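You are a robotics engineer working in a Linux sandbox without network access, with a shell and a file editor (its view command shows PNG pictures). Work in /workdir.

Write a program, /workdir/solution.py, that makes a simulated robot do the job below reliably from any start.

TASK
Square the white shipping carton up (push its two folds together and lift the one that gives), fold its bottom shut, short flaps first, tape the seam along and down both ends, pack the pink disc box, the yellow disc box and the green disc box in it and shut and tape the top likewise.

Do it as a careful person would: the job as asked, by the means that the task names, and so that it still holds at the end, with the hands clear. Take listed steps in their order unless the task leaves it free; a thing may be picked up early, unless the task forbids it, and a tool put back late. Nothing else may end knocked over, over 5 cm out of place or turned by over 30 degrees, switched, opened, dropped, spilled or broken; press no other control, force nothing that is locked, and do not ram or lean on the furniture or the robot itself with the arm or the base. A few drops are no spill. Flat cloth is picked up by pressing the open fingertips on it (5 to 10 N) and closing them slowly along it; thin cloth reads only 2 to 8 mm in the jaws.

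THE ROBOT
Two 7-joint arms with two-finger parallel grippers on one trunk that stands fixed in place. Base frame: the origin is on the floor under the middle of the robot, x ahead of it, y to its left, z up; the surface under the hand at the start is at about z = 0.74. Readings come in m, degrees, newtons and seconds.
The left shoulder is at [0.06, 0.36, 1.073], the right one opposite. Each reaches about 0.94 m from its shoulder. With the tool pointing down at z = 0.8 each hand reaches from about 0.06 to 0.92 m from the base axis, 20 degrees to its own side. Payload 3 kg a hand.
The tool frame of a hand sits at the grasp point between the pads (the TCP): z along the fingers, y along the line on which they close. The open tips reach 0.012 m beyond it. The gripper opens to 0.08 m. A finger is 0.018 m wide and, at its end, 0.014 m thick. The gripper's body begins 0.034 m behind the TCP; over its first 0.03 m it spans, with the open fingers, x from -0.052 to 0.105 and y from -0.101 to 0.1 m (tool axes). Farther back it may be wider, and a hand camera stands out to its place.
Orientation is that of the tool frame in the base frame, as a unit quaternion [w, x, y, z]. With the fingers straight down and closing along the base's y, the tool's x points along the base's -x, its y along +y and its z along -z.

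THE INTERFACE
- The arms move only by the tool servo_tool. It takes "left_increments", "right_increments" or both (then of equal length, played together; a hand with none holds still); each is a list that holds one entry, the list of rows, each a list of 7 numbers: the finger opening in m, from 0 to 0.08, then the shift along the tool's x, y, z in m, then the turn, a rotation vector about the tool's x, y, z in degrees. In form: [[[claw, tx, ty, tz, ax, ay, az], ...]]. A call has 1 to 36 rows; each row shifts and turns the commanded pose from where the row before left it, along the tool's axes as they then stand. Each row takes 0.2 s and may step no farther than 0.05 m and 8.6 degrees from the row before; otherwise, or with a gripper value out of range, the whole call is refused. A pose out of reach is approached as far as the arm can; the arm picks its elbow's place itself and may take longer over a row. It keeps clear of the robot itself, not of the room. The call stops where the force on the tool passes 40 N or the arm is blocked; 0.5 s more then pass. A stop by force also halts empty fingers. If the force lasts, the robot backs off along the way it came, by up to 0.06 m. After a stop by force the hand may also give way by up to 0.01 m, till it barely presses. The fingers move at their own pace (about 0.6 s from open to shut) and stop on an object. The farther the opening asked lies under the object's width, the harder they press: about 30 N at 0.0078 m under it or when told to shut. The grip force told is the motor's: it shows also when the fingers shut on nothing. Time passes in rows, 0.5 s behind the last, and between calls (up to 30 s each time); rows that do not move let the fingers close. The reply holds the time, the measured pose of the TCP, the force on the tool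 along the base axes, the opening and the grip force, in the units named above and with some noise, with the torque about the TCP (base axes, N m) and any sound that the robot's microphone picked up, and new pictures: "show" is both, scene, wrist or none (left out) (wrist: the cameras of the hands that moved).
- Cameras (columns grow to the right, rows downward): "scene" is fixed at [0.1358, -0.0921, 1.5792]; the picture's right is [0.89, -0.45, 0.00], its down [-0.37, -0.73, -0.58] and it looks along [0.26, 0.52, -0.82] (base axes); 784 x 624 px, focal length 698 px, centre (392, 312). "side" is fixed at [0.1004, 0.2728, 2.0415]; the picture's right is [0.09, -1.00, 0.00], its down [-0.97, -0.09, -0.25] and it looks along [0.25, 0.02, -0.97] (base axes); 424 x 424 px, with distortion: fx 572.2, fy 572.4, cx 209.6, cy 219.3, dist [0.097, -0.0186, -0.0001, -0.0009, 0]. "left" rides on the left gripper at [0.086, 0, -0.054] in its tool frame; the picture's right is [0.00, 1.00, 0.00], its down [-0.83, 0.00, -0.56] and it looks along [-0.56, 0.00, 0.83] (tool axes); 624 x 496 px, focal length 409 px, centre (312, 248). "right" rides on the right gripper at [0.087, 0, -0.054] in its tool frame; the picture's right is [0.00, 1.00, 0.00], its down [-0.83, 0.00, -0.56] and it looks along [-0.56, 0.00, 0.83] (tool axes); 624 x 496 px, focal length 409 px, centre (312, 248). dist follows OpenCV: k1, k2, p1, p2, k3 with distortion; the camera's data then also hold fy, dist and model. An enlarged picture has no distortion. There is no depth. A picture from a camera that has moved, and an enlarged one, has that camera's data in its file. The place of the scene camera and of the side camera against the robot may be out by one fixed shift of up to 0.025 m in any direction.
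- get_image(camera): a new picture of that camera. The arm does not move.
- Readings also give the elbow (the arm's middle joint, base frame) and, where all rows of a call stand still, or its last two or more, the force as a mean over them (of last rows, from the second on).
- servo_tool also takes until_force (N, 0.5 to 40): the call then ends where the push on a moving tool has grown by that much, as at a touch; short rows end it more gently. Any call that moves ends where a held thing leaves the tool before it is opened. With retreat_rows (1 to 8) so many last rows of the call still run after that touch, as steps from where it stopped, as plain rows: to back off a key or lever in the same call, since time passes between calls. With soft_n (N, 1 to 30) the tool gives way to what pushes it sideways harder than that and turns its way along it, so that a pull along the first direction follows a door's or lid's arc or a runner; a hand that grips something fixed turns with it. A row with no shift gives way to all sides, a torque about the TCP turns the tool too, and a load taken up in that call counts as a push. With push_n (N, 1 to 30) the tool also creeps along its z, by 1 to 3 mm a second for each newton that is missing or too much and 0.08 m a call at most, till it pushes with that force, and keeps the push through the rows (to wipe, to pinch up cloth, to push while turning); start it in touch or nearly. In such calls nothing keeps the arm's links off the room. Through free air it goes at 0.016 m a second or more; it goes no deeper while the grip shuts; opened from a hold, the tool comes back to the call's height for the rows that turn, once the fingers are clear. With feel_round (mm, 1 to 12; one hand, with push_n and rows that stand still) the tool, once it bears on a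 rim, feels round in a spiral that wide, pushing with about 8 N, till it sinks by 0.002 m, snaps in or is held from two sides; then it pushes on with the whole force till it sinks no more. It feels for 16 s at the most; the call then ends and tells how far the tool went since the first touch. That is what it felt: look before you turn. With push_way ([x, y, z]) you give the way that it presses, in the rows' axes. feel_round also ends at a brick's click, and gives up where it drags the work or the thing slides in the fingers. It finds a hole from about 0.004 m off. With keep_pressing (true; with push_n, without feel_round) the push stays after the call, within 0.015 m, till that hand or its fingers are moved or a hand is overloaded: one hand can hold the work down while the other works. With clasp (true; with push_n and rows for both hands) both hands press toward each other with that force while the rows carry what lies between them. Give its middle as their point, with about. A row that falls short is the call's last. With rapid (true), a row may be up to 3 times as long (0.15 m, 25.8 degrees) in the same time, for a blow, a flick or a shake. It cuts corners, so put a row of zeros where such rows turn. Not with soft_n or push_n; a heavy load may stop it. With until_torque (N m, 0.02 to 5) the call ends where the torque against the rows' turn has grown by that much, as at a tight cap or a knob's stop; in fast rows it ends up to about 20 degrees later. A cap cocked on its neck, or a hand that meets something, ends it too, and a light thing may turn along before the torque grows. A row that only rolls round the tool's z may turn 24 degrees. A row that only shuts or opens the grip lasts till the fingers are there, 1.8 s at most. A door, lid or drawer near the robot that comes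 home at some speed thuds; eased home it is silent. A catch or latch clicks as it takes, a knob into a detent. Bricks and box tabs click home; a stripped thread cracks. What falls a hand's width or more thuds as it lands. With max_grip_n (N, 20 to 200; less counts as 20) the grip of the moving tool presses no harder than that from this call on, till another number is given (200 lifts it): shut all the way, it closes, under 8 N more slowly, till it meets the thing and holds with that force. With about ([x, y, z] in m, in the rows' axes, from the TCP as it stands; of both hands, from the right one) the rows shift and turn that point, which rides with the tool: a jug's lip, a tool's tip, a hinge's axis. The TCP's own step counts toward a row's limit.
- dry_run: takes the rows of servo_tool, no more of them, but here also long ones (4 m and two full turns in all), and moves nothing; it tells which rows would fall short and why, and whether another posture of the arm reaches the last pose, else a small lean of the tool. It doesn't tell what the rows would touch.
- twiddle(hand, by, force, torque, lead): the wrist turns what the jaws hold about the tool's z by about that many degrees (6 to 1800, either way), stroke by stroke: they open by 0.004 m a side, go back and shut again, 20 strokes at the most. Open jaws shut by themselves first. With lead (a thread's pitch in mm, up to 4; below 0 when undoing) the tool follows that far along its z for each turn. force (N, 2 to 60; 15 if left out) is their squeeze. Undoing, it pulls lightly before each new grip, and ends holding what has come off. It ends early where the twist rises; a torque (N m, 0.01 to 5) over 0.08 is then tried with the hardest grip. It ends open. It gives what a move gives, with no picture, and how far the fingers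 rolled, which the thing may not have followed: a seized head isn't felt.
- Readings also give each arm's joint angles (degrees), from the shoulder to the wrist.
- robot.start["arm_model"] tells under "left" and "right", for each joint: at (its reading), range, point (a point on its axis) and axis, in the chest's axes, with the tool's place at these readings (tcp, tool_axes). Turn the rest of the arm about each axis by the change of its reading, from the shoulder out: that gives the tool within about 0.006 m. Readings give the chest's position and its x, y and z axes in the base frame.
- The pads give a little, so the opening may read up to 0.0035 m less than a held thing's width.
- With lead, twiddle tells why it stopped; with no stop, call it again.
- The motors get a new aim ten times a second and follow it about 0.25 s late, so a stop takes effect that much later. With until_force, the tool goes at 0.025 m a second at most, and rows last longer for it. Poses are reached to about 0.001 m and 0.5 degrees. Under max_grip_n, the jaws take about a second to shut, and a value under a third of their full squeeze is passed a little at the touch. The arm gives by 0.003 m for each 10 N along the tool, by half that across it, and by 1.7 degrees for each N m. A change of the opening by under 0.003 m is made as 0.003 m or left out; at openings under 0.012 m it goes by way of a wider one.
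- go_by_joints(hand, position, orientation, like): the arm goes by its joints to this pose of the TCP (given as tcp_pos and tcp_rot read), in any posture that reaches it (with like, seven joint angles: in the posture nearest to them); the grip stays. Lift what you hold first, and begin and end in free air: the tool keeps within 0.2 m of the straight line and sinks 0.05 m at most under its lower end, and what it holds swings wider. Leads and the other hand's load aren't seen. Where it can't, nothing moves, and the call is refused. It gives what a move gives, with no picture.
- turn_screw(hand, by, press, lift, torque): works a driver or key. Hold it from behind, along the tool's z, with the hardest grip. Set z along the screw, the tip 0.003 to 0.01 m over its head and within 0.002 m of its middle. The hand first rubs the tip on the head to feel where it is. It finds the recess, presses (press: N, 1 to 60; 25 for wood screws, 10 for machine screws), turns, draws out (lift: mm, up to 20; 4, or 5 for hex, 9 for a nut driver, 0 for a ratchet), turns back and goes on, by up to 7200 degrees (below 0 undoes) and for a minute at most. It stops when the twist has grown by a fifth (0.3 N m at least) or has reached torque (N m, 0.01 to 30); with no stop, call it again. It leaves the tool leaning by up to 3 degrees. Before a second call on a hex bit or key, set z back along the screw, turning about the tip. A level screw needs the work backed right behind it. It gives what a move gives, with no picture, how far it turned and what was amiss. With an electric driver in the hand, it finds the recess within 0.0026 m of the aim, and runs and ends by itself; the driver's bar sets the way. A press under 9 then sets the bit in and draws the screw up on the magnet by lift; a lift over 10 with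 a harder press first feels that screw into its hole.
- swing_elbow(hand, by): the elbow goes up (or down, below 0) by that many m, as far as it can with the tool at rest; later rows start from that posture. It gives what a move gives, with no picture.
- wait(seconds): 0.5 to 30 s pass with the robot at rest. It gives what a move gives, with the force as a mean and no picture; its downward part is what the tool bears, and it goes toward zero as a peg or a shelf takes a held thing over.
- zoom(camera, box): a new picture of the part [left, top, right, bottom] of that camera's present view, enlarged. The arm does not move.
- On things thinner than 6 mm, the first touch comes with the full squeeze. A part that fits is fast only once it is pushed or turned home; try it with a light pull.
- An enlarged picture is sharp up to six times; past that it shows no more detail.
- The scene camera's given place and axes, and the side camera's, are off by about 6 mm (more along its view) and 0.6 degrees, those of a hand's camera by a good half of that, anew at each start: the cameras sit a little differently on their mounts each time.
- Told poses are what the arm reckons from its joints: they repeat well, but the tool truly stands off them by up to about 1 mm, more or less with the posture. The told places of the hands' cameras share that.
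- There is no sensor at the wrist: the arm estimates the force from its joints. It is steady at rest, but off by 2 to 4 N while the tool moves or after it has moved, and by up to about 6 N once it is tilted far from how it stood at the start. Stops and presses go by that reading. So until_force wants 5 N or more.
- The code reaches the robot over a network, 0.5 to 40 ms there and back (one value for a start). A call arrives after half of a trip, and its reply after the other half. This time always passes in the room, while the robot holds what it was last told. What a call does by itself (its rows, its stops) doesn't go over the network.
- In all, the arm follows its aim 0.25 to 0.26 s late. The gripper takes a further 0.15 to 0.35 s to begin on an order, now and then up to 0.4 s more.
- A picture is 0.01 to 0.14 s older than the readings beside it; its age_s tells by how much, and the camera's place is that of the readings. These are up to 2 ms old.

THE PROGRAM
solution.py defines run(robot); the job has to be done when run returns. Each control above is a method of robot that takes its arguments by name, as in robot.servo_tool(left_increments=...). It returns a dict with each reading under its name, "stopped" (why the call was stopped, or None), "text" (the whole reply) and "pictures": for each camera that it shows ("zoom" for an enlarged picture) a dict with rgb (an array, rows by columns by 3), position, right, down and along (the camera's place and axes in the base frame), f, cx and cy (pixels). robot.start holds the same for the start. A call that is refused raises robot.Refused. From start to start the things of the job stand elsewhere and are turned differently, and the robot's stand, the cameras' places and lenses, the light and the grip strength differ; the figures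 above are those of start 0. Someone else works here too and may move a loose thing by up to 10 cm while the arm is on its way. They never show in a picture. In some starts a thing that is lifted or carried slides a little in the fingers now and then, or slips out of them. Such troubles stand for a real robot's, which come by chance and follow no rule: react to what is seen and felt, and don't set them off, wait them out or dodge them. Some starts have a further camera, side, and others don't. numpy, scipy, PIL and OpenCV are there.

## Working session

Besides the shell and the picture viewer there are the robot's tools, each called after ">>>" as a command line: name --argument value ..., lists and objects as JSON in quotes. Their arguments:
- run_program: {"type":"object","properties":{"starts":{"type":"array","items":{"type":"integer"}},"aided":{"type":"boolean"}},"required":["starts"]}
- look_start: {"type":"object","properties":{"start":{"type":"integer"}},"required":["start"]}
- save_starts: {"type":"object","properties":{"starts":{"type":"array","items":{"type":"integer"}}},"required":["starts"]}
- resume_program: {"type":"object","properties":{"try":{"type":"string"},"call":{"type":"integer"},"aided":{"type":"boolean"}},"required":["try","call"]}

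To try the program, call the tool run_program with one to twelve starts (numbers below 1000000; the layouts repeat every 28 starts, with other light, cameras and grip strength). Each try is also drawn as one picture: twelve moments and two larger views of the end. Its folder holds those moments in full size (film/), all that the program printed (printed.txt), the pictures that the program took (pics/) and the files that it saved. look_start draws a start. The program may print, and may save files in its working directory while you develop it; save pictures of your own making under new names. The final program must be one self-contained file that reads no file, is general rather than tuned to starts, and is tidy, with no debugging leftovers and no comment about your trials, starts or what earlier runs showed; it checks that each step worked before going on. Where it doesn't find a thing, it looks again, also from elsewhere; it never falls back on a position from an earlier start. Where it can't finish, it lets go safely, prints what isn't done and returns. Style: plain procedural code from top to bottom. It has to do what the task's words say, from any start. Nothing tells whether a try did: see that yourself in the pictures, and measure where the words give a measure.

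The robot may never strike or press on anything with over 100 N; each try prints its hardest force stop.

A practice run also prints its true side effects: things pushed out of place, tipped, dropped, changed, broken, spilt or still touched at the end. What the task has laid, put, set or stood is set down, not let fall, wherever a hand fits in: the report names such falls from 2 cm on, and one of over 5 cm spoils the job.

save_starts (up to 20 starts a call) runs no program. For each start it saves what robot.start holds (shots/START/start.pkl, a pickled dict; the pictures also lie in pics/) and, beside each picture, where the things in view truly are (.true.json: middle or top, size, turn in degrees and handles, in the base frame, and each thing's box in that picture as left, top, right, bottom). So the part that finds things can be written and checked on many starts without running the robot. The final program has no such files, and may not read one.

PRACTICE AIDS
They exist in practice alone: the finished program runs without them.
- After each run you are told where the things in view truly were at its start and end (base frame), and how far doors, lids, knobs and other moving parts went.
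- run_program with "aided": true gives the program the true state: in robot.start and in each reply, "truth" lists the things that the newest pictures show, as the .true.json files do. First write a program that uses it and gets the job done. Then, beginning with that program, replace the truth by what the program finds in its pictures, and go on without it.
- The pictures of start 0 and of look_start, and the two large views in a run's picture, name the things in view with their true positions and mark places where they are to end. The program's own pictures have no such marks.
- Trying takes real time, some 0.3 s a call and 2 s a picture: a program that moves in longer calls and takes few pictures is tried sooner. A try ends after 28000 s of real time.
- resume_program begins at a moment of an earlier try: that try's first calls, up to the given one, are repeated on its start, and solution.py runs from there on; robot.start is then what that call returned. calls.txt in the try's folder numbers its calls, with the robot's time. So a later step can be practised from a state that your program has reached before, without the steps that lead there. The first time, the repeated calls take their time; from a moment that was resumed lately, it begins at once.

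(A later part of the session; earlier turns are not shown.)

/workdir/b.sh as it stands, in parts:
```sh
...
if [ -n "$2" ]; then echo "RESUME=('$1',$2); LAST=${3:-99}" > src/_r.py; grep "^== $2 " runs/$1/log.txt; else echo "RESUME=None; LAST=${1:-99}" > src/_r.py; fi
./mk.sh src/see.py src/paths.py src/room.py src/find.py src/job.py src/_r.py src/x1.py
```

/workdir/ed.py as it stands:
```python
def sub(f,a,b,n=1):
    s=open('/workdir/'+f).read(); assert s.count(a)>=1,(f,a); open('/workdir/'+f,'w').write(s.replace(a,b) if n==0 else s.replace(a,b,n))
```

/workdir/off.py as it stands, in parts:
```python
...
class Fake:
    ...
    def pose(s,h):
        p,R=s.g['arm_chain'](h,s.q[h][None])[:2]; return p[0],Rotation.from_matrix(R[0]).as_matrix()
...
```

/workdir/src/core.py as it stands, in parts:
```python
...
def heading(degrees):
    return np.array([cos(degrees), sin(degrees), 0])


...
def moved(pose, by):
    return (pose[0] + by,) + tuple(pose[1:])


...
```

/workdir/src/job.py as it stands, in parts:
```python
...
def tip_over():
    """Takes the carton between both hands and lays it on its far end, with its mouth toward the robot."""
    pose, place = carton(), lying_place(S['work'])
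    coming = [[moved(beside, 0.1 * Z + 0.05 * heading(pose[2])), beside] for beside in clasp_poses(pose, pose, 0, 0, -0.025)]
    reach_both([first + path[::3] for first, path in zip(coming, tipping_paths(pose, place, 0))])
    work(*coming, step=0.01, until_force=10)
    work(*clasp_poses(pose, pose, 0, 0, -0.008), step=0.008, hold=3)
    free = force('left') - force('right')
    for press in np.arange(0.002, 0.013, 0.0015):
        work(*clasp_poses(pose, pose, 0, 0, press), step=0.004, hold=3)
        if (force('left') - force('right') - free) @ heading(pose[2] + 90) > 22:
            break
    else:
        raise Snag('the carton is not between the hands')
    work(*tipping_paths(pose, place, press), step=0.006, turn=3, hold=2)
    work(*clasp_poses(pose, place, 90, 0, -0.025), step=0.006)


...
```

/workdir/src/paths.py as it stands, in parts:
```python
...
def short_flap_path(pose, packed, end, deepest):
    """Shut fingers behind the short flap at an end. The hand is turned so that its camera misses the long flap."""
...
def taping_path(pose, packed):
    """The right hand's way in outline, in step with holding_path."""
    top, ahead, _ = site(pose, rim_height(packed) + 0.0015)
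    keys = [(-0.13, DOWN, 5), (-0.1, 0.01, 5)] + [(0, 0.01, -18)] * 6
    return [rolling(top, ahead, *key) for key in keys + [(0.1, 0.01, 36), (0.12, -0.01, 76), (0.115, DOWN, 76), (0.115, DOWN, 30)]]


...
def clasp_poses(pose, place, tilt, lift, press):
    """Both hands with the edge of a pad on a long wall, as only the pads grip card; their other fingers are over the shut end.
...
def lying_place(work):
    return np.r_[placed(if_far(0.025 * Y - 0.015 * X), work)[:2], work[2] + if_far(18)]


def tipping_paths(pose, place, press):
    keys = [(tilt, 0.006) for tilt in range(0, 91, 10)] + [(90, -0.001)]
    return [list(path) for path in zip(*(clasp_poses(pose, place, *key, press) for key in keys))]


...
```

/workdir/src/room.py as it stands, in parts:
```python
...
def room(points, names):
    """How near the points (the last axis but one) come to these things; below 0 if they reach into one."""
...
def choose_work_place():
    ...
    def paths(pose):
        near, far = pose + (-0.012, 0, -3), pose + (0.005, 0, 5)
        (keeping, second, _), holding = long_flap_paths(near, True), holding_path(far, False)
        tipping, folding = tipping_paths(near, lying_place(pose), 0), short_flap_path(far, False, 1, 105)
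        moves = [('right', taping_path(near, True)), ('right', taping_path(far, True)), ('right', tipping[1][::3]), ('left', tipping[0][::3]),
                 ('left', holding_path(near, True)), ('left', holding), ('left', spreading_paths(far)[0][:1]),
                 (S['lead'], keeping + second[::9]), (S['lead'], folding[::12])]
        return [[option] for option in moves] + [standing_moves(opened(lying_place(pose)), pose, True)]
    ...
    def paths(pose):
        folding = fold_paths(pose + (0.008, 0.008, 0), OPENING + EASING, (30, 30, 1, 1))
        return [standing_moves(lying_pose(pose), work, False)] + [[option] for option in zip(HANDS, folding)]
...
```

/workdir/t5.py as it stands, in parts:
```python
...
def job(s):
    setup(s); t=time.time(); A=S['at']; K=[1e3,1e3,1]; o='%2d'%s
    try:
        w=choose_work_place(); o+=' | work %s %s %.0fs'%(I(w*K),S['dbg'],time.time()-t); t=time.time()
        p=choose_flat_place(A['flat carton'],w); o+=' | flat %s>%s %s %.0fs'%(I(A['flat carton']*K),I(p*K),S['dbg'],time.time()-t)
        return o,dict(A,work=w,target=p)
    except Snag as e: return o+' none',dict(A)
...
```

```bash
cd /workdir && cat src/find.py src/dev.py src/x1.py mk.sh rep.sh
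```

```text
# ---------------------------------------------------------------- finding things

CLEAR = 0.42


def look(*hands):
    return [prepare(hand, S['robot'].get_image(camera=hand)['pictures'][hand]) for hand in hands or HANDS]


def look_at(target, way, slope=62, distance=0.42):
    """The views of a target, about along a way, from the hand on its side: none if that hand cannot get there."""
    hand = 'right' if (target - placed(0 * Z, S['work'])) @ heading(S['work'][2] + 90) < -0.05 else S['lead']
    paths = [[looking(target, rot(Z, turn) @ way, slope, distance)] for turn in (0, -25, 25, -50, 50)]
    try:
        make_way(hand, paths[0])
        reach(hand, *paths)
    except Snag:
        return []
    return look(hand)


def lookouts(guess, close=False):
    """Views from where the hands are, then from over the place where a thing should be, and from over each part of the table."""
    if not close:
        yield look()
    targets = [placed(np.array([0.25, -aside, 0]), S['at']['wall']) for aside in (0.45, 0.15, 0.75)]
    for target in targets if guess is None else [placed(0.05 * Z, guess)] + targets:
        views = look_at(target, S['inward'])
        if views:
            yield views


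def find(*guesses, sights=None):
    """Each guess is a name and a pose or None. Notes the pose of the one that is seen best, and gives its name and the views."""
    for views in sights or lookouts(guesses[0][1]):
        name, pose, _, share = max(((name,) + spot(name, guess, views) for name, guess in guesses), key=lambda fit: fit[2])
        judge(name, pose, share)
        if share > CLEAR:
            S['at'][name] = pose
            return name, views
    raise Snag('the %s is not found' % guesses[0][0])


def find_again(name, close=False):
    find((name, S['at'][name]), sights=lookouts(S['at'][name], close))
    return S['at'][name]


def find_box(colour):
    """Looks closely at a box, which may have fallen on its face. Gives the name that it then goes by."""
    names = (colour, 'lying ' + colour)
    guess = next(S['at'][name] for name in names if name in S['at'])
    found = find(*((name, guess) for name in names), sights=lookouts(guess, True))[0]
    S['at'].pop(names[found == colour], None)
    return found


def note_table(pose):
    S['at']['wall'] = pose
    S.update(inward=heading(pose[2]), corner=placed(0 * Z, pose))
    S['wall'] = heading(pose[2] + 90), S['corner'] @ heading(pose[2] + 90) + 0.012


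def survey():
    """Finds the table and all that stands on it, and how the hands' cameras sit on their mounts."""
    first = [prepare(camera, S['robot'].start['pictures'][camera]) for camera in HANDS + ('scene',)]
    yaw, near, left = find_table(first)
    note_table(np.r_[(near * heading(yaw) + left * heading(yaw + 90))[:2], yaw])
    S['work'] = np.r_[placed(np.array([0.2, -0.43, 0]), S['at']['wall'])[:2], yaw]
    S['lead'] = HANDS[int(S['work'][1] < -0.1)]
    park(*HANDS)
    views = look()
    seen = [(table_shape, refine(views + first[:2], table_shape, S['at']['wall'], (22, 14, 9, 6)))]
    seen += [(SHAPES[name], pose) for name in THINGS for pose, _, share in [spot(name, None, views)] if share > 0.3]
    note_table(calibrate(views + first[:2], seen)[0])
    print('   table', I(S['at']['wall'] * (1e3, 1e3, 1)))
    for name in THINGS:
        find((name, None), sights=itertools.chain([[mounted(view, S['mounts']) for view in views]], lookouts(None, True)))
    S.update(form='flat carton', slots=SLOTS, lane=S['wall'][1] - placed(0 * Z, S['at']['tape gun']) @ S['wall'][0])


def carton():
    return S['at'][S['form']]


def see_carton(form, guess, *flaps):
    """Parks the hands, and tells whether the carton has taken this form, near the guess. Notes it, and the angles of these flaps."""
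    park(*HANDS)
    before, (S['form'], views) = S['form'], find((form, guess), (S['form'], carton()))
    if S['form'] != before:
        del S['at'][before]
    if flaps:
        S['at'][S['form']] = fit_flaps(views, SHAPES[S['form']], carton(), flaps)
        print('     flaps', I(carton()[3:]))
    print('     truth', brief(S['T']))
    S['views'] = views
    return S['form'] == form


def same_place(pose, other, shift=0.008, turn=4):
    return np.linalg.norm(pose[:2] - other[:2]) < shift and abs(wrap(pose[2] - other[2], 180)) < turn


def seen_again(name, *hands):
    """A thing's pose as these hands see it now, if it is near where it was."""
    shape, views = SHAPES[name], look(*hands)
    tries = [refine(views, shape, S['at'][name], (first, 14, 9, 6, 4, 3)) for first in (14, 30)]
    pose = max(tries, key=lambda at: agreement(views, shape, at, 3))
    share = agreement(views, shape, pose, 3)[1]
    judge(name, pose, share, 'again')
    return pose if share > 0.4 and same_place(pose, S['at'][name], 0.012, 12) else None


def approach(name, go, *hands):
    """go(pose) takes the hands over a thing. It is called anew if the thing has been moved meanwhile. Gives what go gives."""
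    for _ in range(4):
        planned = S['at'][name]
        outcome, pose = go(planned), seen_again(name, *hands)
        if pose is not None and same_place(pose, planned):
            return outcome
        park(*hands)
        if same_place(find_again(name, name in BOXES), planned):
            return go(S['at'][name])
    raise Snag('the %s does not stay in its place' % name)


import pickle, time, builtins
_LOG = open('log.txt', 'w')
def print(*a):
    _LOG.write(' '.join(str(x) for x in a) + '\n'); _LOG.flush()
def I(v): return ','.join('%d' % round(x) for x in v)
KNOWN = ('time_s', 'left_', 'right_', 'chest', 'left joints allow', 'right joints allow', 'stops so far', 'hardest press', 'force stops')
def trace(hands, rows):
    r = S['reply']; S['calls'] = S.get('calls', 0) + 1
    if 'wall' in S:
        gap = (S['wall'][1] - arm_balls('left', joints('left')[None])[0] @ S['wall'][0] - BALL_RADII)[LINKS:WRIST].min()
        if 'left' in hands and (gap < 0.025 or S.get('qlog')): print('     ?? t=%.1f wall gap %d q=%s p=%s' % (r['time_s'], gap * 1e3, I(joints('left')), I(measured('left')[0] * 1e3)))
    for h in hands:
        if h in S.get('before', {}) and not r['stopped'] and not S.get('offline'):
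            q, (p, R) = S['before'][h][0][None], S['before'][h][1]
            for row in rows[h + '_increments'][0]:
                p, R = p + R @ row[1:4], R @ Rotation.from_rotvec(row[4:], degrees=True).as_matrix()
                q = arm_solve(h, q, p, R, 2)[0]
            if np.abs(q[0] - joints(h)).max() > 15: print('     ?? t=%.1f %s drift from %s to %s not %s' % (r['time_s'], h, I(S['before'][h][0]), I(joints(h)), I(q[0])))
    for l in r['text'].split('\n'):
        if l and not l.startswith(KNOWN) and not (l.startswith('heard') and 'rip' in l) and 'as much as was asked' not in l: print('     !! t=%.1f' % r['time_s'], l[:130])
def trace_plan(hand, rank, byj, track):
    off = np.abs(track[0] - joints(hand)).max()
    if S.get('plans', 1) and (rank > 1.5 or off > 10 or S.get('plans') == 2 and rank > 0.6): print('   reach', hand, 'rank %.1f' % rank, 'J' if byj else 's', I(track[0]), '->', I(track[-1]), '| now ' + I(joints(hand)) if off > 10 else '')
def note(tag, *hands, q=False):
    r = S['reply']; s = '[%s] t=%.1f' % (tag, r['time_s'])
    for h in hands:
        s += ' | %s p=%s e=%s F=%s' % (h[0].upper(), I(measured(h)[0] * 1000), I((measured(h)[0] - S[h][0]) * 1000), I(force(h)))
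        if S[h][2] < 0.005: s += ' g=%.1f' % (jaws(h) * 1000)
        if q: s += ' q=%s' % I(joints(h))
    print(s)
def save(name, pic):
    cv2.imwrite(name + '.png', pic['rgb'][:, :, ::-1]); pickle.dump(pic, open(name + '.pkl', 'wb'))
def truth(r):
    T = {}
    for t in r.get('truth') or []:
        n = t['name'].replace('white shipping carton', 'C').strip()
        if n == 'disc box': T.setdefault('boxes', []).append(t)
        else: T[n] = t
    return T
def brief(T):
    s = ''
    for k, t in T.items():
        if k != 'boxes' and 'now' in t and abs(t['now']) > 1.5 and k not in ('C back wall',) and not (k == 'C left wall' and 'C right wall' in T): s += ' %s=%.0f' % (''.join(w[0] for w in k.split()[1:]), t['now'])
    for k in S.get('watch', ('C',)):
        for t in (T.get(k, []) if k == 'boxes' else [T[k]] if k in T else []):
            s += ' | %s %s yaw %d tilt %s' % (k[:3], I(np.array(t.get('centre', t.get('top'))) * 1000), t.get('yaw'), t.get('tilt'))
    return s
def snap(tag='', cam='side', keep=True):
    r = S['robot'].get_image(camera=cam); T = truth(r); S['n'] = S.get('n', 0) + 1
    if keep: save('s%02d_%s' % (S['n'], tag), r['pictures'][cam])
    print('   <%s>' % tag + brief(T))
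    return T
def zoomP(cam, P, half, tag):
    c = S.setdefault('cams', {}).get(cam) or S['robot'].get_image(camera=cam)['pictures'][cam]; S['cams'][cam] = c
    d = np.array(P) - c['position']; u = c['cx'] + c['f'] * (d @ c['right']) / (d @ c['along']); v = c['cy'] + c['f'] * (d @ c['down']) / (d @ c['along'])
    r = S['robot'].zoom(camera=cam, box=[max(0, int(u - half)), max(0, int(v - half)), int(u + half), int(v + half)]); S['n'] = S.get('n', 0) + 1
    save('s%02d_%s' % (S['n'], tag), r['pictures']['zoom'])
def resume(robot, start=22):
    s0 = pickle.load(open('/workdir/shots/%d/start.pkl' % start, 'rb'))
    for k in ('arm_model', 'chest position'): robot.start.setdefault(k, s0[k])
    begin(robot)
    for h in HANDS:
        if robot.start[h + '_finger_force'] > 10: S[h] = S[h][:2] + (0.0,)
def true_pose(name, T, guess):
    if name in BOXES and T.get('boxes'):
        b = min(T['boxes'], key=lambda b: np.linalg.norm(np.array(b['centre'][:2]) - guess[:2])); return np.r_[b['centre'][:2], b['yaw']]
    if name == 'tape gun' and 'red tape gun' in T: return np.r_[T['red tape gun']['centre'][:2], T['red tape gun']['yaw']]
    if name == 'flat carton' and 'C' in T: c = T['C']; return np.r_[(np.array(c['centre']) + 0.07 * heading(c['yaw']))[:2], c['yaw'] + 90]
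    if name.split()[-1] in ('carton', 'sleeve') and 'C' in T and 'C back wall' in T:
        a, b = np.array(T['C']['centre']), np.array(T['C back wall']['centre']); return np.r_[(a + b)[:2] / 2, T['C']['yaw'] if abs(a[2] - b[2]) < .01 and T['C'].get('tilt', 0) % 180 < 45 or 1 else 0]
def judge(name, pose, share, tag='see'):
    T = S.get('T', {}); t = true_pose(name, T, pose); K = np.r_[1e3, 1e3, np.ones(len(pose) - 2)]
    if not S.get('mute'): print('  %s %s %s q%.2f' % (tag, ''.join(w[:4] for w in name.split()), I(pose * K), share), '' if t is None else 'err ' + I(np.r_[(pose[:2] - t[:2]) * 1e3, wrap(pose[2] - t[2], 90)]))
class Spy:
    """keeps the truth and pictures of the newest looks"""
    def __init__(s, robot): s.r = robot; s.last = None
    def __getattr__(s, k):
        f = getattr(s.r, k)
        if k in ('start', 'Refused'): return f
        def g(**a):
            if k == 'servo_tool': S['before'] = {h: (joints(h), measured(h)) for h in HANDS}
            r = f(**a); S['ncalls'] = S.get('ncalls', 0) + 1
            if k == 'get_image':
                if s.last != k: S['T'] = {}; S['g'] = S.get('g', 0) + 1; S['pics'] = {}
                t = truth(r); t['boxes'] = S['T'].get('boxes', []) + t.get('boxes', []); S['T'].update(t); S['pics'].update(r['pictures'])
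                if not S.get('offline'): pickle.dump((S['pics'], S['T'], {k: S.get(k) for k in KEEP}), open('g%02d.pkl' % S['g'], 'wb'))
            s.last = k
            return r
        return g
KEEP = ('at', 'mounts', 'casts', 'inward', 'corner', 'wall', 'work', 'form', 'held', 'lead')
def mark(k, words):
    print('== %d %s t=%.0f call=%d g=%d cpu=%.0f' % (k, words, S['reply']['time_s'], S.get('ncalls', 0), S.get('g', 0), time.process_time()))
    if not S.get('offline'): pickle.dump({n: v for n, v in S.items() if n not in ('robot', 'reply', 'pics', 'gaps', 'cams', 'views')}, open('state%02d.pkl' % k, 'wb'))
def trouble():
    if 'log' in S: print(S.pop('log'))
    snap('snag', 'scene'); note('snag', 'left', 'right', q=True)
def gun_check():
    if not S.get('guncheck'): return
    t = truth(S['robot'].get_image(camera='right')).get('red tape gun')
    if t: print('   gun: tcp in gun axes', np.round((measured('right')[0] - t['centre']) @ rot(Z, t['yaw']) * 1e3 + (0, 0, 29), 1), 'tilt', t['tilt'], 'yaw off', round(wrap(azimuth(-S['right'][1][:, 0]) - t['yaw']), 1), 'grip', S['reply']['right_finger_force'], 'told', np.round((S['right'][0] - placed(0 * Z, S['at']['tape gun'])) @ rot(Z, S['at']['tape gun'][2]) * 1e3, 1))
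S['guncheck'] = 1


def run(robot):
    first = 0
    if RESUME:
        folder, first = RESUME
        S.update(pickle.load(open('/workdir/runs/%s/state%02d.pkl' % (folder, first), 'rb'))); S['robot'] = Spy(robot); take_reply(robot.start)
        for h in HANDS:
            if np.linalg.norm(measured(h)[0] - S[h][0]) > 0.005: sync(h)
        S.setdefault('lead', 'left'); S.setdefault('slots', SLOTS[max(first - 11, 0):] + SLOTS[:max(first - 11, 0)])
    else: begin(Spy(robot))
    for k, step in enumerate(STEPS):
        if k < first: continue
        if k > LAST: return
        mark(k, step[0])
        if not carry_out(*step):
            print('FAILED', step[0]); return
    park(*HANDS); print('DONE t=%.0f' % S['reply']['time_s'])
#!/bin/bash
cat src/core.py src/dev.py "$@" > solution.py; python3 -m py_compile solution.py
#!/bin/bash
# rep.sh [run number]: the troubles in each try of the newest (or that) run
N=${1:-$(ls runs | tail -1 | cut -c1-3)}
for d in $(ls -dv runs/${N}_*); do echo "## $d: $(grep -E '^(DONE|FAILED)' $d/log.txt) $(grep '^==' $d/log.txt | tail -1 | cut -d' ' -f2) $(grep -E '^   (work|flat) ' $d/log.txt | awk '{printf "%s %s %s ", $1,$2,$3}')"; grep -E "SNAG|!!|\?\?|shift|snag\]" $d/log.txt | grep -v "heard: snap" | sed -e 's/Trouble while trying to //; s/(the readings are from after the stop)//; s/the force on the tool passed its limit at//; s/out of reach, approached as far as the arm can//; s/; the command.*//' | awk '!s[$0]++' | cut -c1-${2:-190} | head -${3:-6}; done; date
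```

```bash
cd /workdir && cat src/see.py
```

```text
# ---------------------------------------------------------------- pictures

WOOD = np.array([0.14, 0.23])
# Each paint: the middle of its log(red / green) and log(green / blue), and how far they stray.
PAINTS = {'wood': (0.14, 0.23, 0.06, 0.09), 'white': (-0.01, -0.02, 0.07, 0.08), 'pink': (0.27, 0.01, 0.09, 0.09),
          'yellow': (0.11, 0.5, 0.08, 0.12), 'green': (-0.26, 0.2, 0.11, 0.08), 'orange': (0.38, 0.64, 0.13, 0.22),
          'red': (0.85, 0.05, 0.35, 0.16)}


def prepare(camera, picture):
    """A view: the camera's data, and the picture as two hues and a lightness.
    A camera's colour cast is the one under which its first picture shows the most white together with the most wood."""
    logs = np.log(cv2.GaussianBlur(picture['rgb'].astype(np.float32), (0, 0), 0.7) + 8)
    tone = np.dstack([logs[..., 0] - logs[..., 1], logs[..., 1] - logs[..., 2], logs.mean(2) - np.percentile(logs.mean(2), 70)])
    if camera not in S['casts']:
        hues, bins = tone[tone[..., 2] > -0.4][:, :2], np.linspace(-0.255, 0.255, 52)
        white, wood = (cv2.GaussianBlur(np.histogram2d(*(hues - paint).T, bins)[0], (0, 0), 2) for paint in (0, WOOD))
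        S['casts'][camera] = np.array(np.unravel_index((wood * np.sqrt(white)).argmax(), wood.shape)) * 0.01 - 0.25
    tone[..., :2] -= S['casts'][camera]
    if camera in HANDS:
        tone[378:] = np.nan
    told = np.array(picture['position']), np.column_stack([picture[k] for k in ('right', 'down', 'along')])
    return mounted(dict(camera=camera, told=told, f=picture['f'], centre=np.array([picture['cx'], picture['cy']]) - 0.5,
                        tone=tone), S['mounts'])


def mounted(view, mounts):
    """The view as it truly stands, given how far each hand's camera is shifted and turned on its mount."""
    mount = mounts[HANDS.index(view['camera'])] if view['camera'] in HANDS else np.zeros(6)
    origin, axes = view['told']
    return dict(view, origin=origin + axes @ mount[:3], axes=axes @ Rotation.from_rotvec(mount[3:], degrees=True).as_matrix())


def project(view, points):
    seen = (points - view['origin']) @ view['axes']
    return view['centre'] + view['f'] * seen[..., :2] / np.maximum(seen[..., 2:], 1e-3)


def lookup(image, pixels):
    """The image's values at the pixels, nan outside it."""
    flat = pixels.reshape(-1, 2).astype(np.float32)
    padded = np.pad(flat, ((0, -len(flat) % 1024), (0, 0))).reshape(-1, 1024, 2)
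    values = cv2.remap(image, padded, None, cv2.INTER_LINEAR, borderValue=(np.nan,) * 3)
    return values.reshape(padded.size // 2, -1)[:len(flat)].reshape(pixels.shape[:-1] + image.shape[2:])


def likeness(tone, paint):
    a, b, da, db = PAINTS[paint]
    return 1 / (1 + (((tone[..., 0] - a) / da) ** 2 + ((tone[..., 1] - b) / db) ** 2) ** 2)


def find_table(views):
    """The table's direction, its near edge and its edge along the wall, from where its wood shows."""
    x, y = np.meshgrid(np.arange(0.1, 1.15, 0.005), np.arange(-0.8, 0.8, 0.005), indexing='ij')
    cells = np.dstack([x, y, np.full_like(x, TABLE)])
    tones = [lookup(view['tone'], project(view, cells)) for view in views]
    wood = np.any([(likeness(tone, 'wood') > 0.4) & (tone[..., 2] > -0.8) for tone in tones], 0)
    cells = cells[cv2.morphologyEx(np.uint8(wood), cv2.MORPH_OPEN, np.ones((9, 9))) > 0]
    if len(cells) < 2000:
        raise Snag('the table is not seen')
    found = []
    for yaw in np.arange(-60, 60.1, 0.5):
        ahead, left = cells @ heading(yaw), cells @ heading(yaw + 90)
        near, far_left = np.percentile(ahead, 0.3), np.percentile(left, 99.7)
        snug = np.exp((near - ahead) / 0.03).sum() + np.exp((left - far_left) / 0.03).sum()
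        found.append((snug * (near > 0 and far_left > 0.3), yaw, near, far_left))
    return max(found)[1:]


# ---------------------------------------------------------------- shapes: painted flat faces, in a thing's own axes

LENGTH, WIDTH, DEPTH, FLAP = 0.1015, 0.0715, 0.1, 0.07
BOX, LYING_BOX = np.array([0.038, 0.016, 0.038]), np.array([0.038, 0.038, 0.016])
HUB = np.array([0.0375, 0.0095, 0.0525])
COLOURS = ('pink', 'yellow', 'green')
BOXES = {form + colour: half for colour in COLOURS for form, half in (('', BOX), ('lying ', LYING_BOX))}


def panel(paint, middle, a, b):
    return paint, middle + np.array([a + b, b - a, -a - b, a - b])


def block(paint, middle, half):
    x, y, z = np.diag(half)
    return [panel(paint, middle + c, a, b) for c, a, b in ((z, x, y), (x, y, z), (-x, y, z), (y, x, z), (-y, x, z))]


def disc(paint, middle, radius):
    return paint, middle + radius * np.array([heading(a) for a in range(0, 360, 20)])


def box_shape(name):
    return lambda: block(name.split()[-1], BOXES[name][2] * Z, BOXES[name])


def gun_shape():
    """The handle, the tape roll and its hub. The gun's x points from the handle to the roller."""
    return block('red', np.array([-0.087, -0.018, 0.0285]), (0.065, 0.0095, 0.016)) + [
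        disc('orange', HUB, 0.0545), disc('red', HUB + 0.001 * Z, 0.037)]


def leaflet_shape():
    up = 0.1485 * (cos(63) * X + sin(63) * Z)
    return [panel('white', up, up, 0.21 * Y)]


def table_shape():
    """The table's top, from its near corner at the wall."""
    return [panel('wood', np.array([0.75, -0.75, 0]), 0.75 * X, 0.75 * Y)]


def flat_shape():
    """The flat carton's upper layer: the short wall on the left, the long one on the right, and their flaps."""
    return [panel('white', np.array([x, y, z]), deep * X, (half - 0.003 * (x != 0)) * Y)
            for y, z, half in ((0.1003, 0.0086, 0.07), (-0.07, 0.0115, 0.1003))
            for x, deep in ((-0.085, 0.035), (0, 0.05), (0.085, 0.035))]


def carton_shape(lying, shut):
    """The opened carton, standing or lying with its mouth toward -x, its other end shut or not.
    Its pose goes on with its skew and with how far the mouth's flaps are folded in: the short ones, then the long ones."""
    def shape(skew, *angles):
        if lying:
            mouth, long, wide = -X, rot(X, -skew) @ Z, Y
            rim = LENGTH * long[2] * Z + DEPTH / 2 * mouth
        else:
            mouth, long, wide = Z, X, heading(90 - skew)
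            rim = (DEPTH + (0.001 if shut else FLAP)) * Z
        faces = [panel('white', rim - DEPTH * mouth, LENGTH * long, WIDTH * wide)] * shut
        walls = [(k * LENGTH * long, WIDTH * wide, 0.0035) for k in (1, -1)] + [(k * WIDTH * wide, LENGTH * long, 0) for k in (1, -1)]
        for (out, side, drop), angle in zip(walls, angles):
            inward, narrow = -unit(out - unit(side) * (out @ unit(side))), side - 0.0042 * unit(side)
            flap = FLAP / 2 * (cos(angle) * mouth + sin(angle) * inward)
            faces += [panel('white', rim + out - (DEPTH + drop) / 2 * mouth, (DEPTH - drop) / 2 * mouth, side),
                      panel('white', rim + out - drop * mouth + flap, flap, narrow)]
            faces += [panel('white', rim + out - (DEPTH + FLAP / 2) * mouth, FLAP / 2 * mouth, narrow)] * (not shut)
        return faces
    return shape


def placed(points, pose):
    """Points of a thing in the base frame; its pose is x, y and its turn."""
    return points @ rot(Z, pose[2]).T + (pose[0], pose[1], TABLE)


def faces_at(shape, pose):
    return [(paint, placed(corners, pose)) for paint, corners in shape(*pose[3:])]


def hidden(view, points, faces):
    rays, covered = points - view['origin'], np.zeros(len(points), bool)
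    for _, corners in faces:
        sides = np.roll(corners, -1, 0) - corners
        normal = np.cross(sides[0], sides[1])
        share = (corners[0] - view['origin']) @ normal / (rays @ normal + 1e-15)
        inward = np.cross(normal, sides)
        covered |= (share < 0.999) & ((view['origin'] + share[:, None] * rays) @ inward.T > (corners * inward).sum(1)).all(1)
    return covered


# ---------------------------------------------------------------- fitting shapes to views

def edge_marks(faces):
    """Marks along all edges: the two corners that each lies between, how far along, and its face."""
    marks, first = [], 0
    for k, (_, corners) in enumerate(faces):
        for i, side in enumerate(np.roll(corners, -1, 0) - corners):
            count = int(np.ceil(np.linalg.norm(side) / 0.009))
            marks += [(first + i, first + (i + 1) % len(corners), (j + 0.5) / count, k) for j in range(count)]
        first += len(corners)
    return [np.array(column) for column in zip(*marks)]


def mark_points(faces, marks):
    corners = np.vstack([corners for _, corners in faces])
    sides = corners[marks[1]] - corners[marks[0]]
    return corners[marks[0]] + marks[2][:, None] * sides, sides


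def match_edges(view, faces, marks, reach):
    """For the marks in view: their numbers, their outward normals, the best edge within so many pixels, and how clear it is."""
    points, sides = mark_points(faces, marks)
    inner = np.array([corners.mean(0) for _, corners in faces])[marks[3]] - points
    inner = points + 0.003 * inner / np.linalg.norm(inner, axis=1, keepdims=True)
    pixels = project(view, points)
    tangents = project(view, points + 0.01 * sides) - pixels
    tangents /= np.linalg.norm(tangents, axis=1, keepdims=True) + 1e-9
    normals = tangents[:, ::-1] * (1, -1)
    normals *= np.where(((pixels - project(view, inner)) * normals).sum(1, keepdims=True) < 0, -1, 1)
    steps = np.arange(-reach - 4, reach + 3)
    lines = pixels[:, None] + steps[:, None] * normals[:, None]
    tone = np.mean([lookup(view['tone'], lines + k * tangents[:, None]) for k in (-1.5, 0, 1.5)], 0)
    seen = np.flatnonzero(~np.isnan(tone).any((1, 2)) & ~hidden(view, inner, faces))
    tone = tone[seen]
    slope = np.linalg.norm((tone[:, 4:] - tone[:, 2:-2]) * (1.3, 1.3, 1), axis=2)
    before, here, after = slope[:, :-2], slope[:, 1:-1], slope[:, 2:]
    paints = np.array([paint for paint, _ in faces])[marks[3][seen]]
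    painted = np.zeros(here.shape)
    for paint in set(paints):
        painted[paints == paint] = likeness(tone[paints == paint, 1:2 * reach + 2], paint)
    clear = here ** 2 / (here ** 2 + 0.08 ** 2) * (0.2 + 0.8 * painted) * (here >= before) * (here >= after)
    best = (np.arange(len(seen)), (clear * np.exp(-(steps[4:-2] / (reach + 1)) ** 2)).argmax(1))
    shift = best[1] - reach + np.clip((after - before)[best] / (2 * (2 * here - before - after)[best] + 1e-6), -0.5, 0.5)
    return seen, normals[seen], pixels[seen] + shift[:, None] * normals[seen], clear[best]


def agreement(views, shape, pose, reach=2):
    """A score for how well the shape's edges in view lie on edges, and the share of them that do."""
    faces = faces_at(shape, pose)
    clear = np.concatenate([match_edges(view, faces, edge_marks(faces), reach)[3] for view in views])
    return (clear - 0.35).sum(), clear.sum() / max(len(clear), 30)


def pull_onto_edges(state, spread, prior, sights, reaches):
    """Changes the state till shapes' edges lie on those in the views. sights(state) lists views, each with a shape's faces.
    The state is taken to be within the spread of the prior, or of where it stands if there is none."""
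    marks = [edge_marks(faces) for _, faces in sights(state)]
    for reach in reaches:
        matches = [match_edges(view, faces, mark, reach) for (view, faces), mark in zip(sights(state), marks)]
        weights = np.concatenate([match[3] for match in matches]) / 8

        def misses(at):
            return np.concatenate([((project(view, mark_points(faces, mark)[0][seen]) - pixels) * normals).sum(1)
                                   for (view, faces), mark, (seen, normals, pixels, _) in zip(sights(at), marks, matches)])

        miss, change = misses(state), np.zeros(len(state))
        J = np.column_stack([(misses(state + step / 50) - miss) * 50 for step in np.diag(spread)])
        for width in (reach, reach * 0.7, reach * 0.5, reach * 0.4):
            weighted = J.T * weights / (1 + ((miss + J @ change) / width) ** 2) ** 2
            change = -np.linalg.solve(weighted @ J + np.eye(len(state)), weighted @ miss + np.nan_to_num((state - prior) / spread))
        state = state + change * spread
    return state


def refine(views, shape, pose, reaches=(14, 9, 6, 4, 3)):
    spread = np.array([0.02, 0.02, 10, 2, 4, 4, 4, 4][:len(pose)])
    return pull_onto_edges(np.array(pose, float), spread, np.r_[[np.nan] * 3, pose[3:]],
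                           lambda at: [(view, faces) for faces in [faces_at(shape, at)] for view in views], reaches)


def calibrate(views, things):
    """Finds the mounts of the hands' cameras under which all views agree on the things, each a shape and its pose."""
    def sights(state):
        shapes = [faces_at(shape, pose) for (shape, _), pose in zip(things, state[12:].reshape(-1, 3))]
        return [(view, faces) for view in [mounted(view, state[:12].reshape(2, 6)) for view in views] for faces in shapes]

    state = np.concatenate([*S['mounts'], *(pose for _, pose in things)])
    spread = np.array(([0.002] * 3 + [0.22] * 3) * 2 + [0.02, 0.02, 10] * len(things))
    state = pull_onto_edges(state, spread, np.r_[np.zeros(12), state[12:] * np.nan], sights, (10, 8, 6, 4, 3, 3))
    S['mounts'] = state[:12].reshape(2, 6)
    return state[12:].reshape(-1, 3)


def spots_on(faces):
    return [(paint, corners.mean(0) + share * (corner - corners.mean(0)))
            for paint, corners in faces for corner in corners[::len(corners) // 4] for share in (0.45, 0.85)]


def search(views, spots, places, turns, count=5):
    """The places and turns, well apart, at which a thing's spots (paint, point) show their paints best."""
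    scores = np.zeros((len(turns), len(places)))
    for view, paint in [(view, paint) for view in views for paint in {paint for paint, _ in spots}]:
        shows = cv2.GaussianBlur(likeness(view['tone'], paint) * (view['tone'][..., 2] > -1.5), (0, 0), 1.5) - 0.3
        points = np.array([point for name, point in spots if name == paint])
        for k, turn in enumerate(turns):
            scores[k] += np.nansum(lookup(shows, project(view, places[:, None] + points @ rot(Z, turn).T)), 1)
    poses = []
    for _ in range(count):
        k, i = np.unravel_index(scores.argmax(), scores.shape)
        poses.append([*places[i, :2], turns[k]])
        scores[np.ix_(np.abs(wrap(turns - turns[k])) < 25, np.linalg.norm(places - places[i], axis=1) < 0.035)] = -np.inf
    return poses


def best_fit(views, shape, poses):
    """The best of the poses once refined, after nudges that get it off any wrong edges."""
    def best(tries):
        return max((refine(views, shape, at) for at in tries), key=lambda at: agreement(views, shape, at))

    pose = best(poses)
    nudges = [np.r_[0.014 * heading(pose[2] + a)[:2], 0] for a in (0, 90, 180, 270)] + [(0, 0, a) for a in (-9, 0, 9)]
    return best([np.r_[pose[:3] + nudge, pose[3:]] for nudge in nudges])


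def fit_flaps(views, shape, pose, flaps):
    """Tries each of these flaps at all its angles."""
    for k in flaps:
        tries = [np.r_[pose[:k], angle, pose[k + 1:]] for angle in np.r_[pose[k], -80:91:6]]
        pose = max(tries, key=lambda at: agreement(views, shape, at, 3)[0] - 3 * (at[k] != pose[k]))
    return refine(views, shape, pose, (6, 4, 3))


def table_places(step, near=0.0, far=0.62):
    a, b = np.meshgrid(np.arange(near, far, step), np.arange(0, 1.0, step))
    return S['corner'] + a.reshape(-1, 1) * S['inward'] - b.reshape(-1, 1) * np.cross(Z, S['inward'])


def wood_at(xs, ys):
    return [('wood', np.array([x, y, 0])) for x in xs for y in ys]


SHAPES = {name: box_shape(name) for name in BOXES}
SHAPES.update({'tape gun': gun_shape, 'leaflet': leaflet_shape, 'flat carton': flat_shape,
               'lying sleeve': carton_shape(True, False), 'standing sleeve': carton_shape(False, False),
               'lying carton': carton_shape(True, True), 'standing carton': carton_shape(False, True)})
THINGS = COLOURS + ('tape gun', 'leaflet', 'flat carton')
SPOTS = {name: spots_on(SHAPES[name]()) for name in BOXES}
SPOTS['leaflet'] = [('white', np.array([z / 2, y, z])) for z in (0.015, 0.06) for y in np.linspace(-0.19, 0.19, 7)] \
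    + wood_at([-0.02], np.linspace(-0.2, 0.2, 7)) + wood_at([0.01], [-0.235, 0.235])
SPOTS['flat carton'] = spots_on(flat_shape()) + 2 * wood_at([-0.14, 0.14], [-0.15, -0.05, 0.05, 0.15]) \
    + 2 * wood_at([-0.1, 0, 0.1], [-0.19, 0.19])
SPOTS['tape gun'] = spots_on(gun_shape()[::6]) + [('orange', HUB + 0.046 * heading(a)) for a in range(0, 360, 45)]


def spot(name, guess, views):
    """The pose at which the views show a thing best, its score and the share of its edges that they show there.
    The opened carton, being as white as the leaflet, is only looked for near the guess."""
    shape, places, turns = SHAPES[name], table_places(0.013), np.arange(0, 180 if name in BOXES else 360, 10)
    if name == 'leaflet':
        places, turns = table_places(0.013, 0.3, 0.65), azimuth(S['inward']) + np.arange(-30, 31, 5)
    if name in SPOTS:
        poses = search(views, SPOTS[name], places, turns, 6)
    else:
        places = places[(np.linalg.norm(places[:, :2] - guess[:2], axis=1) < 0.14) & (room(places[:, None], ['leaflet']) > 0.07)]
        poses = search(views, spots_on(shape(*guess[3:])), places, guess[2] + np.arange(-40, 41, 10), 6)
        poses = [np.r_[pose, guess[3:]] for pose in poses]
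    pose = best_fit(views, shape, poses + [guess] * (guess is not None))
    return (pose,) + agreement(views, shape, pose)
```

```bash
cd /workdir && cat sim.py t19.py; ls runs | tail -20
```

```text
"""Offline kinematic run of the whole job: python3 sim.py [-v] [-s seed] layouts"""
import sys,os,time,pickle,traceback
args=sys.argv[1:]; VERB='-v' in args; args=[a for a in args if a!='-v']; SEED=0; LASTK=99
if '-s' in args: i=args.index('-s'); SEED=int(args[i+1]); del args[i:i+2]
if '-l' in args: i=args.index('-l'); LASTK=int(args[i+1]); del args[i:i+2]
sys.argv=sys.argv[:1]
from t5 import *
import geo; G=geo.g
def sim(s):
    S.clear(); S['offline']=1; f=fresh(s); S.update(pickle.load(open('v/layouts.pkl','rb'))[s]); S['plans']=0; out=[]; rng=np.random.default_rng(s+100*SEED); t0=time.time(); A=S['at']
    if SEED:
        for n in COLOURS+('tape gun','flat carton'): A[n]=A[n]+rng.normal(0,1,3)*(.006,.006,3)
    st=dict(k=0,bad={},n=0)
    def P(*a):
        t=' '.join(str(x) for x in a)
        if VERB or any(w in t for w in ('SNAG','work ','flat ','shift','stand ')) and 'not done' not in t: out.append('[%d]'%st['k']+t.replace('Trouble while trying to ','')[:170])
    def flag(kind,v,worse=min):
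        k=(st['k'],kind); st['bad'][k]=worse(st['bad'].get(k,v),v)
    def watch(f):
        B={h:arm_balls(h,f.q[h][None])[0] for h in HANDS}
        g=np.linalg.norm(B['left'][:,None]-B['right'],axis=2)-BALL_RADII[:,None]-BALL_RADII; g[HAND:,HAND:]=1
        if g.min()<.008: flag('arms',int(g.min()*1e3))
        for h in HANDS:
            w=(S['wall'][1]-B[h]@S['wall'][0]-BALL_RADII)[LINKS:].min()
            if w<.004: flag('wall',int(w*1e3))
            lo,hi=np.array(S['arms'][h]['range']).T; m=np.minimum(f.q[h]-lo,hi-f.q[h])
            if m.min()<1: flag(h[0]+'lim%d'%(m.argmin()+1),int(m.min()))
            if h in f.cmd:
                e=np.linalg.norm(f.pose(h)[0]-f.cmd[h][0])
                if e>.003 and f.cmd[h][0][2]<1.06 or e>.045: flag(h[0]+'miss',int(e*1e3),max)
    f.watch=watch
    def tp(hand,rank,byj,track):
        if rank>3: flag(hand[0]+'rank',round(float(rank),1),max)
        if VERB: P('   reach',hand,'%.1f'%rank,'J' if byj else 's',I(track[0]),'->',I(track[-1]))
    def find(*guesses,sights=None):
        next(iter(sights or [0]),None); name,pose=guesses[0]; pose=np.array(pose,float)
        if len(guesses)>1 and name not in BOXES:
            pose[:3]+=rng.normal(0,1,3)*(.003,.003,1)
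            if name=='standing sleeve' and st['k']==4: pose[2]+=3
            if st['k']==14 and 1: pose[:2]-=.012*heading(pose[2])[:2]
            if st['k']==15: pose[:2]-=.01*heading(pose[2]+90)[:2]
            if name=='flat carton': pose[2]=guesses[0][1][2]+rng.normal(0,1.5)
        A[name]=pose; return name,[0]
    def force(h):
        st['n']+=h=='left'; return heading(S['work'][2]+90)*st['n']*6*(h=='left')
    def roll(top,ahead,*keys):
        G['work'](right=[rolling(top,ahead,*k) for k in keys],step=0.01,turn=6); w,h,l=keys[-1]
        r=['rip']*int(abs(w)<.1115 and h<.0125)+['snap']*int(w>0 and h<-.03 and l<=28); S['heard']+=r; return r
    def is_packed(c): G['park'](*HANDS); del A[c]; return True
    def fit_flaps(v,sh,pose,fl): return pose
    def set_jaws(h,o): G['work'](**{h:S[h][:2]+(o,)}); return o
    G.update(print=P,trace=lambda *h:None,trace_plan=tp,find=find,look=lambda *h:[0],seen_again=lambda n,*h:A[n],grip=lambda h,*a:set_jaws(h,0.),
             force=force,roll=roll,fit_flaps=fit_flaps,refine=lambda v,s,p,r:p,shows_tape=lambda *a:True,brief=lambda T:'',trouble=lambda:None,gun_check=lambda:None)
    G.setdefault('plan0',G['plan']); PL=[]
    def plan_spy(*a): PL.append(a); return G['plan0'](*a)
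    G['plan']=plan_spy
    def explain(hand,path,standing,working=None):
        now=joints(hand)[None]; Q=postures(hand,path[0]); other=standing if working is None else working
        P('PLAN',hand,'now',I(now[0]),'to',I(path[0][0]*1e3),'n=%d'%len(Q),'paired' if working is not None else '','servo way %.1f'%follow(hand,now,[S[hand],path[0]],standing)[0][0])
        if len(Q):
            c,tr=follow(hand,Q,path,other); k=c.argmin(); mid=now+(Q[k]-now)*np.linspace(.1,.9,7)[:,None]
            P('  cost %.1f jway %s'%(c[k],I(posture_cost(hand,mid,standing[0]))),'along',I([posture_cost(hand,q[None],other[min(i,len(other)-1)],len(other)>1)[0] for i,q in enumerate(tr[k])]))
            geo.print=P; cs=[posture_cost(hand,q[None],other[min(i,len(other)-1)],len(other)>1)[0] for i,q in enumerate(tr[k])]; i=int(np.argmax(cs)); why(hand,tr[k][i:i+1],other[min(i,len(other)-1):]); why(hand,mid[posture_cost(hand,mid,standing[0]).argmax()][None],standing)
    S.update(T={},slots=SLOTS,form='flat carton',work=np.r_[placed(np.array([0.2,-0.43,0]),A['wall'])[:2],A['wall'][2]])
    res='ok'; S['lead']=HANDS[int(S['work'][1] < -0.1)]
    try:
        G['park'](*HANDS)
        for k,step in enumerate(G['STEPS']):
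            if k==0 or k>LASTK: continue
            st['k']=k; step=list(step)
            if step[2] is G['is_packed']: step[2]=is_packed
            st['failed']=0
            try: step[1](*step[3:]); ok=step[2] is None or step[2](*step[3:])
            except Snag as e:
                P('SNAG',e); ok=False
                if VERB:
                    for a in PL[-3:]: explain(*a)
            if not ok: res='FAIL %d'%k; break
    except Exception: res='CRASH '+traceback.format_exc()
    bad=' '.join('%d:%s=%s'%(k,n,v) for (k,n),v in st['bad'].items())
    if VERB: return '\n'.join(['%2d %s'%(s,res)]+out+[bad])
    short=' '.join(' '.join(o.split()[1:4]) if 'SNAG' not in o else o for o in out).replace('work','W').replace('flat','F').replace('shift ','').replace('stand ','').replace('right ','R').replace('left ','L')
    return '%2d %s %.0fs | %s | %s'%(s,res,time.time()-t0,short,bad)
if __name__=='__main__':
    L=[int(a) for a in args] or [k for k in range(28) if k not in (8,25)]
    with Pool(2) as Pl:
        for r in Pl.imap(sim,L,1): print(r,flush=True)
from t5 import *
import geo; G=geo.g
s=int(sys.argv[1]); fresh(s); S.update(pickle.load(open('v/layouts.pkl','rb'))[s]); S['lead']=HANDS[s in (8,25)]
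real=G['cheapest']
def spy(poses,costs,paths):
    def p2(pose):
        P=paths(pose); k=np.argmin(np.abs(poses-pose).sum(1)); print(I(pose*(1e3,1e3,1)),'%.1f'%costs[k],' '.join('/'.join('%.1f'%strain(*o) for o in p) for p in P)); return P
    return real(poses,costs,p2)
G['cheapest']=spy
w=choose_work_place()
if len(sys.argv)>2: choose_flat_place(S['at']['flat carton'],w)
083_start31
083_start32
083_start33
083_start34
083_start37
083_start45
083_start50
083_start51
083_start52
083_start55
084_start55
085_start30
086_start32
087_start8
088_start8
089_start35
089_start36
089_start38
089_start53
089_start54
```

```bash
cd /workdir && cp -r src old/src089 && python3 - <<'E'
from ed import sub
sub('src/paths.py','''def tipping_paths(pose, place, press):''','''def clasping_paths(pose):
    return [[moved(beside, 0.1 * Z + 0.05 * heading(pose[2])), beside] for beside in clasp_poses(pose, pose, 0, 0, -0.025)]


def tipping_paths(pose, place, press):''')
sub('src/job.py','''    coming = [[moved(beside, 0.1 * Z + 0.05 * heading(pose[2])), beside] for beside in clasp_poses(pose, pose, 0, 0, -0.025)]
''','''    coming = clasping_paths(pose)
''')
sub('src/room.py','''        tipping, folding = tipping_paths(near, lying_place(pose), 0), short_flap_path(far, False, 1, 105)
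        moves = [('right', taping_path(near, True)), ('right', taping_path(far, True)), ('right', tipping[1][::3]), ('left', tipping[0][::3]),
''','''        tipping = [first + path[::3] for first, path in zip(clasping_paths(near), tipping_paths(near, lying_place(pose), 0))]
        folding = short_flap_path(far, False, 1, 105)
        moves = [('right', taping_path(near, True)), ('right', taping_path(far, True)), ('right', tipping[1]), ('left', tipping[0]),
''')
E
time python3 t19.py 0 | head -30
```

```text
429,120,-6 0.6 0.4 0.1 21.7 0.5 0.5 0.4 0.1 0.1 0.0 0.1/0.1/0.0/33.0/21.9/21.6
429,156,12 0.9 0.1 7.3 0.0 21.2 1.1 0.8 0.3 0.4 0.0 0.0/0.0/0.0/0.5/0.5/0.6
393,84,6 1.0 5.3 7.5 0.2 21.2 1.1 0.9 0.3 0.5 0.0 0.1/0.1/0.1/0.1/0.2/0.2
375,138,0 1.1 0.5 0.2 21.6 21.5 21.3 0.9 0.5 0.5 0.0 0.1/0.1/0.0/38.8/22.5/21.8
429,192,-6 1.2 0.4 0.1 21.8 0.5 0.7 0.5 0.1 0.2 0.0 27.1/27.3/26.3/29.8/32.3/inf
375,192,12 1.6 0.0 0.0 0.3 22.4 21.9 21.5 0.8 0.9 0.0 0.3/0.2/0.1/21.9/21.8/21.7
447,84,18 1.7 7.4 7.3 0.0 0.9 0.9 0.7 0.1 0.6 0.0 0.7/0.8/1.0/0.0/0.0/0.0
429,228,12 1.8 0.0 0.1 0.1 21.2 1.1 0.8 0.4 0.4 0.0 0.3/0.1/24.4/63.5/49.2/22.0
393,120,24 1.8 7.4 7.3 0.0 39.5 22.1 21.7 0.6 21.8 0.0 0.7/0.8/0.9/0.0/0.0/0.0
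393,156,-18 2.0 22.2 0.6 2.1 0.4 0.9 0.6 0.2 0.2 0.0 33.4/33.2/32.9/30.7/inf/inf
411,156,0 0.8 0.2 0.0 1.4 21.0 0.9 0.6 0.3 0.3 0.0 0.2/0.0/0.0/70.6/22.6/21.9
375,210,-6 1.9 1.5 0.2 22.0 21.1 21.3 1.0 0.6 0.6 0.0 28.7/28.9/28.5/inf/inf/inf
411,120,6 0.8 0.2 7.3 0.2 21.2 1.0 0.8 0.3 0.4 0.0 0.0/0.0/0.0/0.6/0.7/0.7
429,264,-6 2.3 2.8 0.2 21.7 0.4 1.0 0.7 0.2 22.4 0.0 44.7/45.5/43.1/33.2/inf/inf
429,84,0 1.0 7.4 7.4 0.5 0.6 0.6 0.4 0.0 0.1 0.0 0.0/0.0/0.0/0.5/0.5/0.6
393,102,-6 1.0 0.6 5.1 22.1 0.8 0.8 0.6 0.2 0.2 0.0 0.0/0.0/0.0/22.5/21.8/21.6
447,156,-6 1.2 0.3 0.0 21.7 0.3 0.4 0.3 0.0 0.0 0.0 2.6/2.3/1.5/31.3/35.7/22.0
375,264,6 2.5 0.8 0.0 1.4 21.5 21.7 1.9 0.8 22.9 0.0 27.8/27.0/27.1/inf/inf/inf
411,192,24 2.0 0.0 0.1 0.0 106.5 21.9 21.6 0.7 21.1 0.0 0.2/0.2/21.3/0.2/0.2/0.3
411,192,6 1.3 0.1 0.0 0.5 21.3 1.1 0.8 0.4 0.4 0.0 0.4/0.1/0.1/71.2/59.9/22.0
375,120,12 1.3 7.5 7.4 0.1 90.9 21.8 21.4 0.6 21.1 0.0 0.0/0.0/0.0/0.2/0.3/0.4
393,156,18 1.4 7.3 7.3 0.0 102.3 21.9 21.5 0.6 21.1 0.0 0.2/0.2/0.3/0.2/0.3/0.4
357,102,0 1.4 0.8 5.2 21.7 21.7 21.4 21.1 0.5 0.6 0.0 0.0/0.0/0.0/3.0/1.5/1.3
429,138,24 1.5 7.3 7.2 0.0 21.6 21.5 21.2 0.4 21.1 0.0 1.3/1.2/1.1/0.0/0.0/0.0
375,66,24 2.6 7.7 7.5 0.1 24.2 21.9 21.7 0.5 22.4 0.0 1.5/0.8/0.9/0.0/0.0/0.0
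411,228,0 1.6 0.3 0.0 21.5 0.8 1.0 0.7 0.4 0.4 0.0 26.8/26.6/26.7/29.5/inf/inf
411,102,0 0.7 0.3 7.4 0.8 0.9 0.8 0.6 0.2 0.2 0.0 0.0/0.0/0.0/1.0/1.1/1.0
429,138,0 0.7 0.2 0.1 0.8 0.7 0.7 0.5 0.1 0.1 0.0 0.0/0.0/0.0/22.4/21.7/2.0
411,138,-6 0.7 0.4 0.1 21.9 0.7 0.7 0.5 0.2 0.2 0.0 0.7/0.7/0.6/30.3/82.5/22.1
375,174,0 1.4 0.4 0.1 21.8 21.6 21.3 1.0 0.6 0.6 0.0 1.8/1.5/1.1/inf/85.9/26.8
real	1m0.211s
user	0m59.849s
sys	0m0.326s
```

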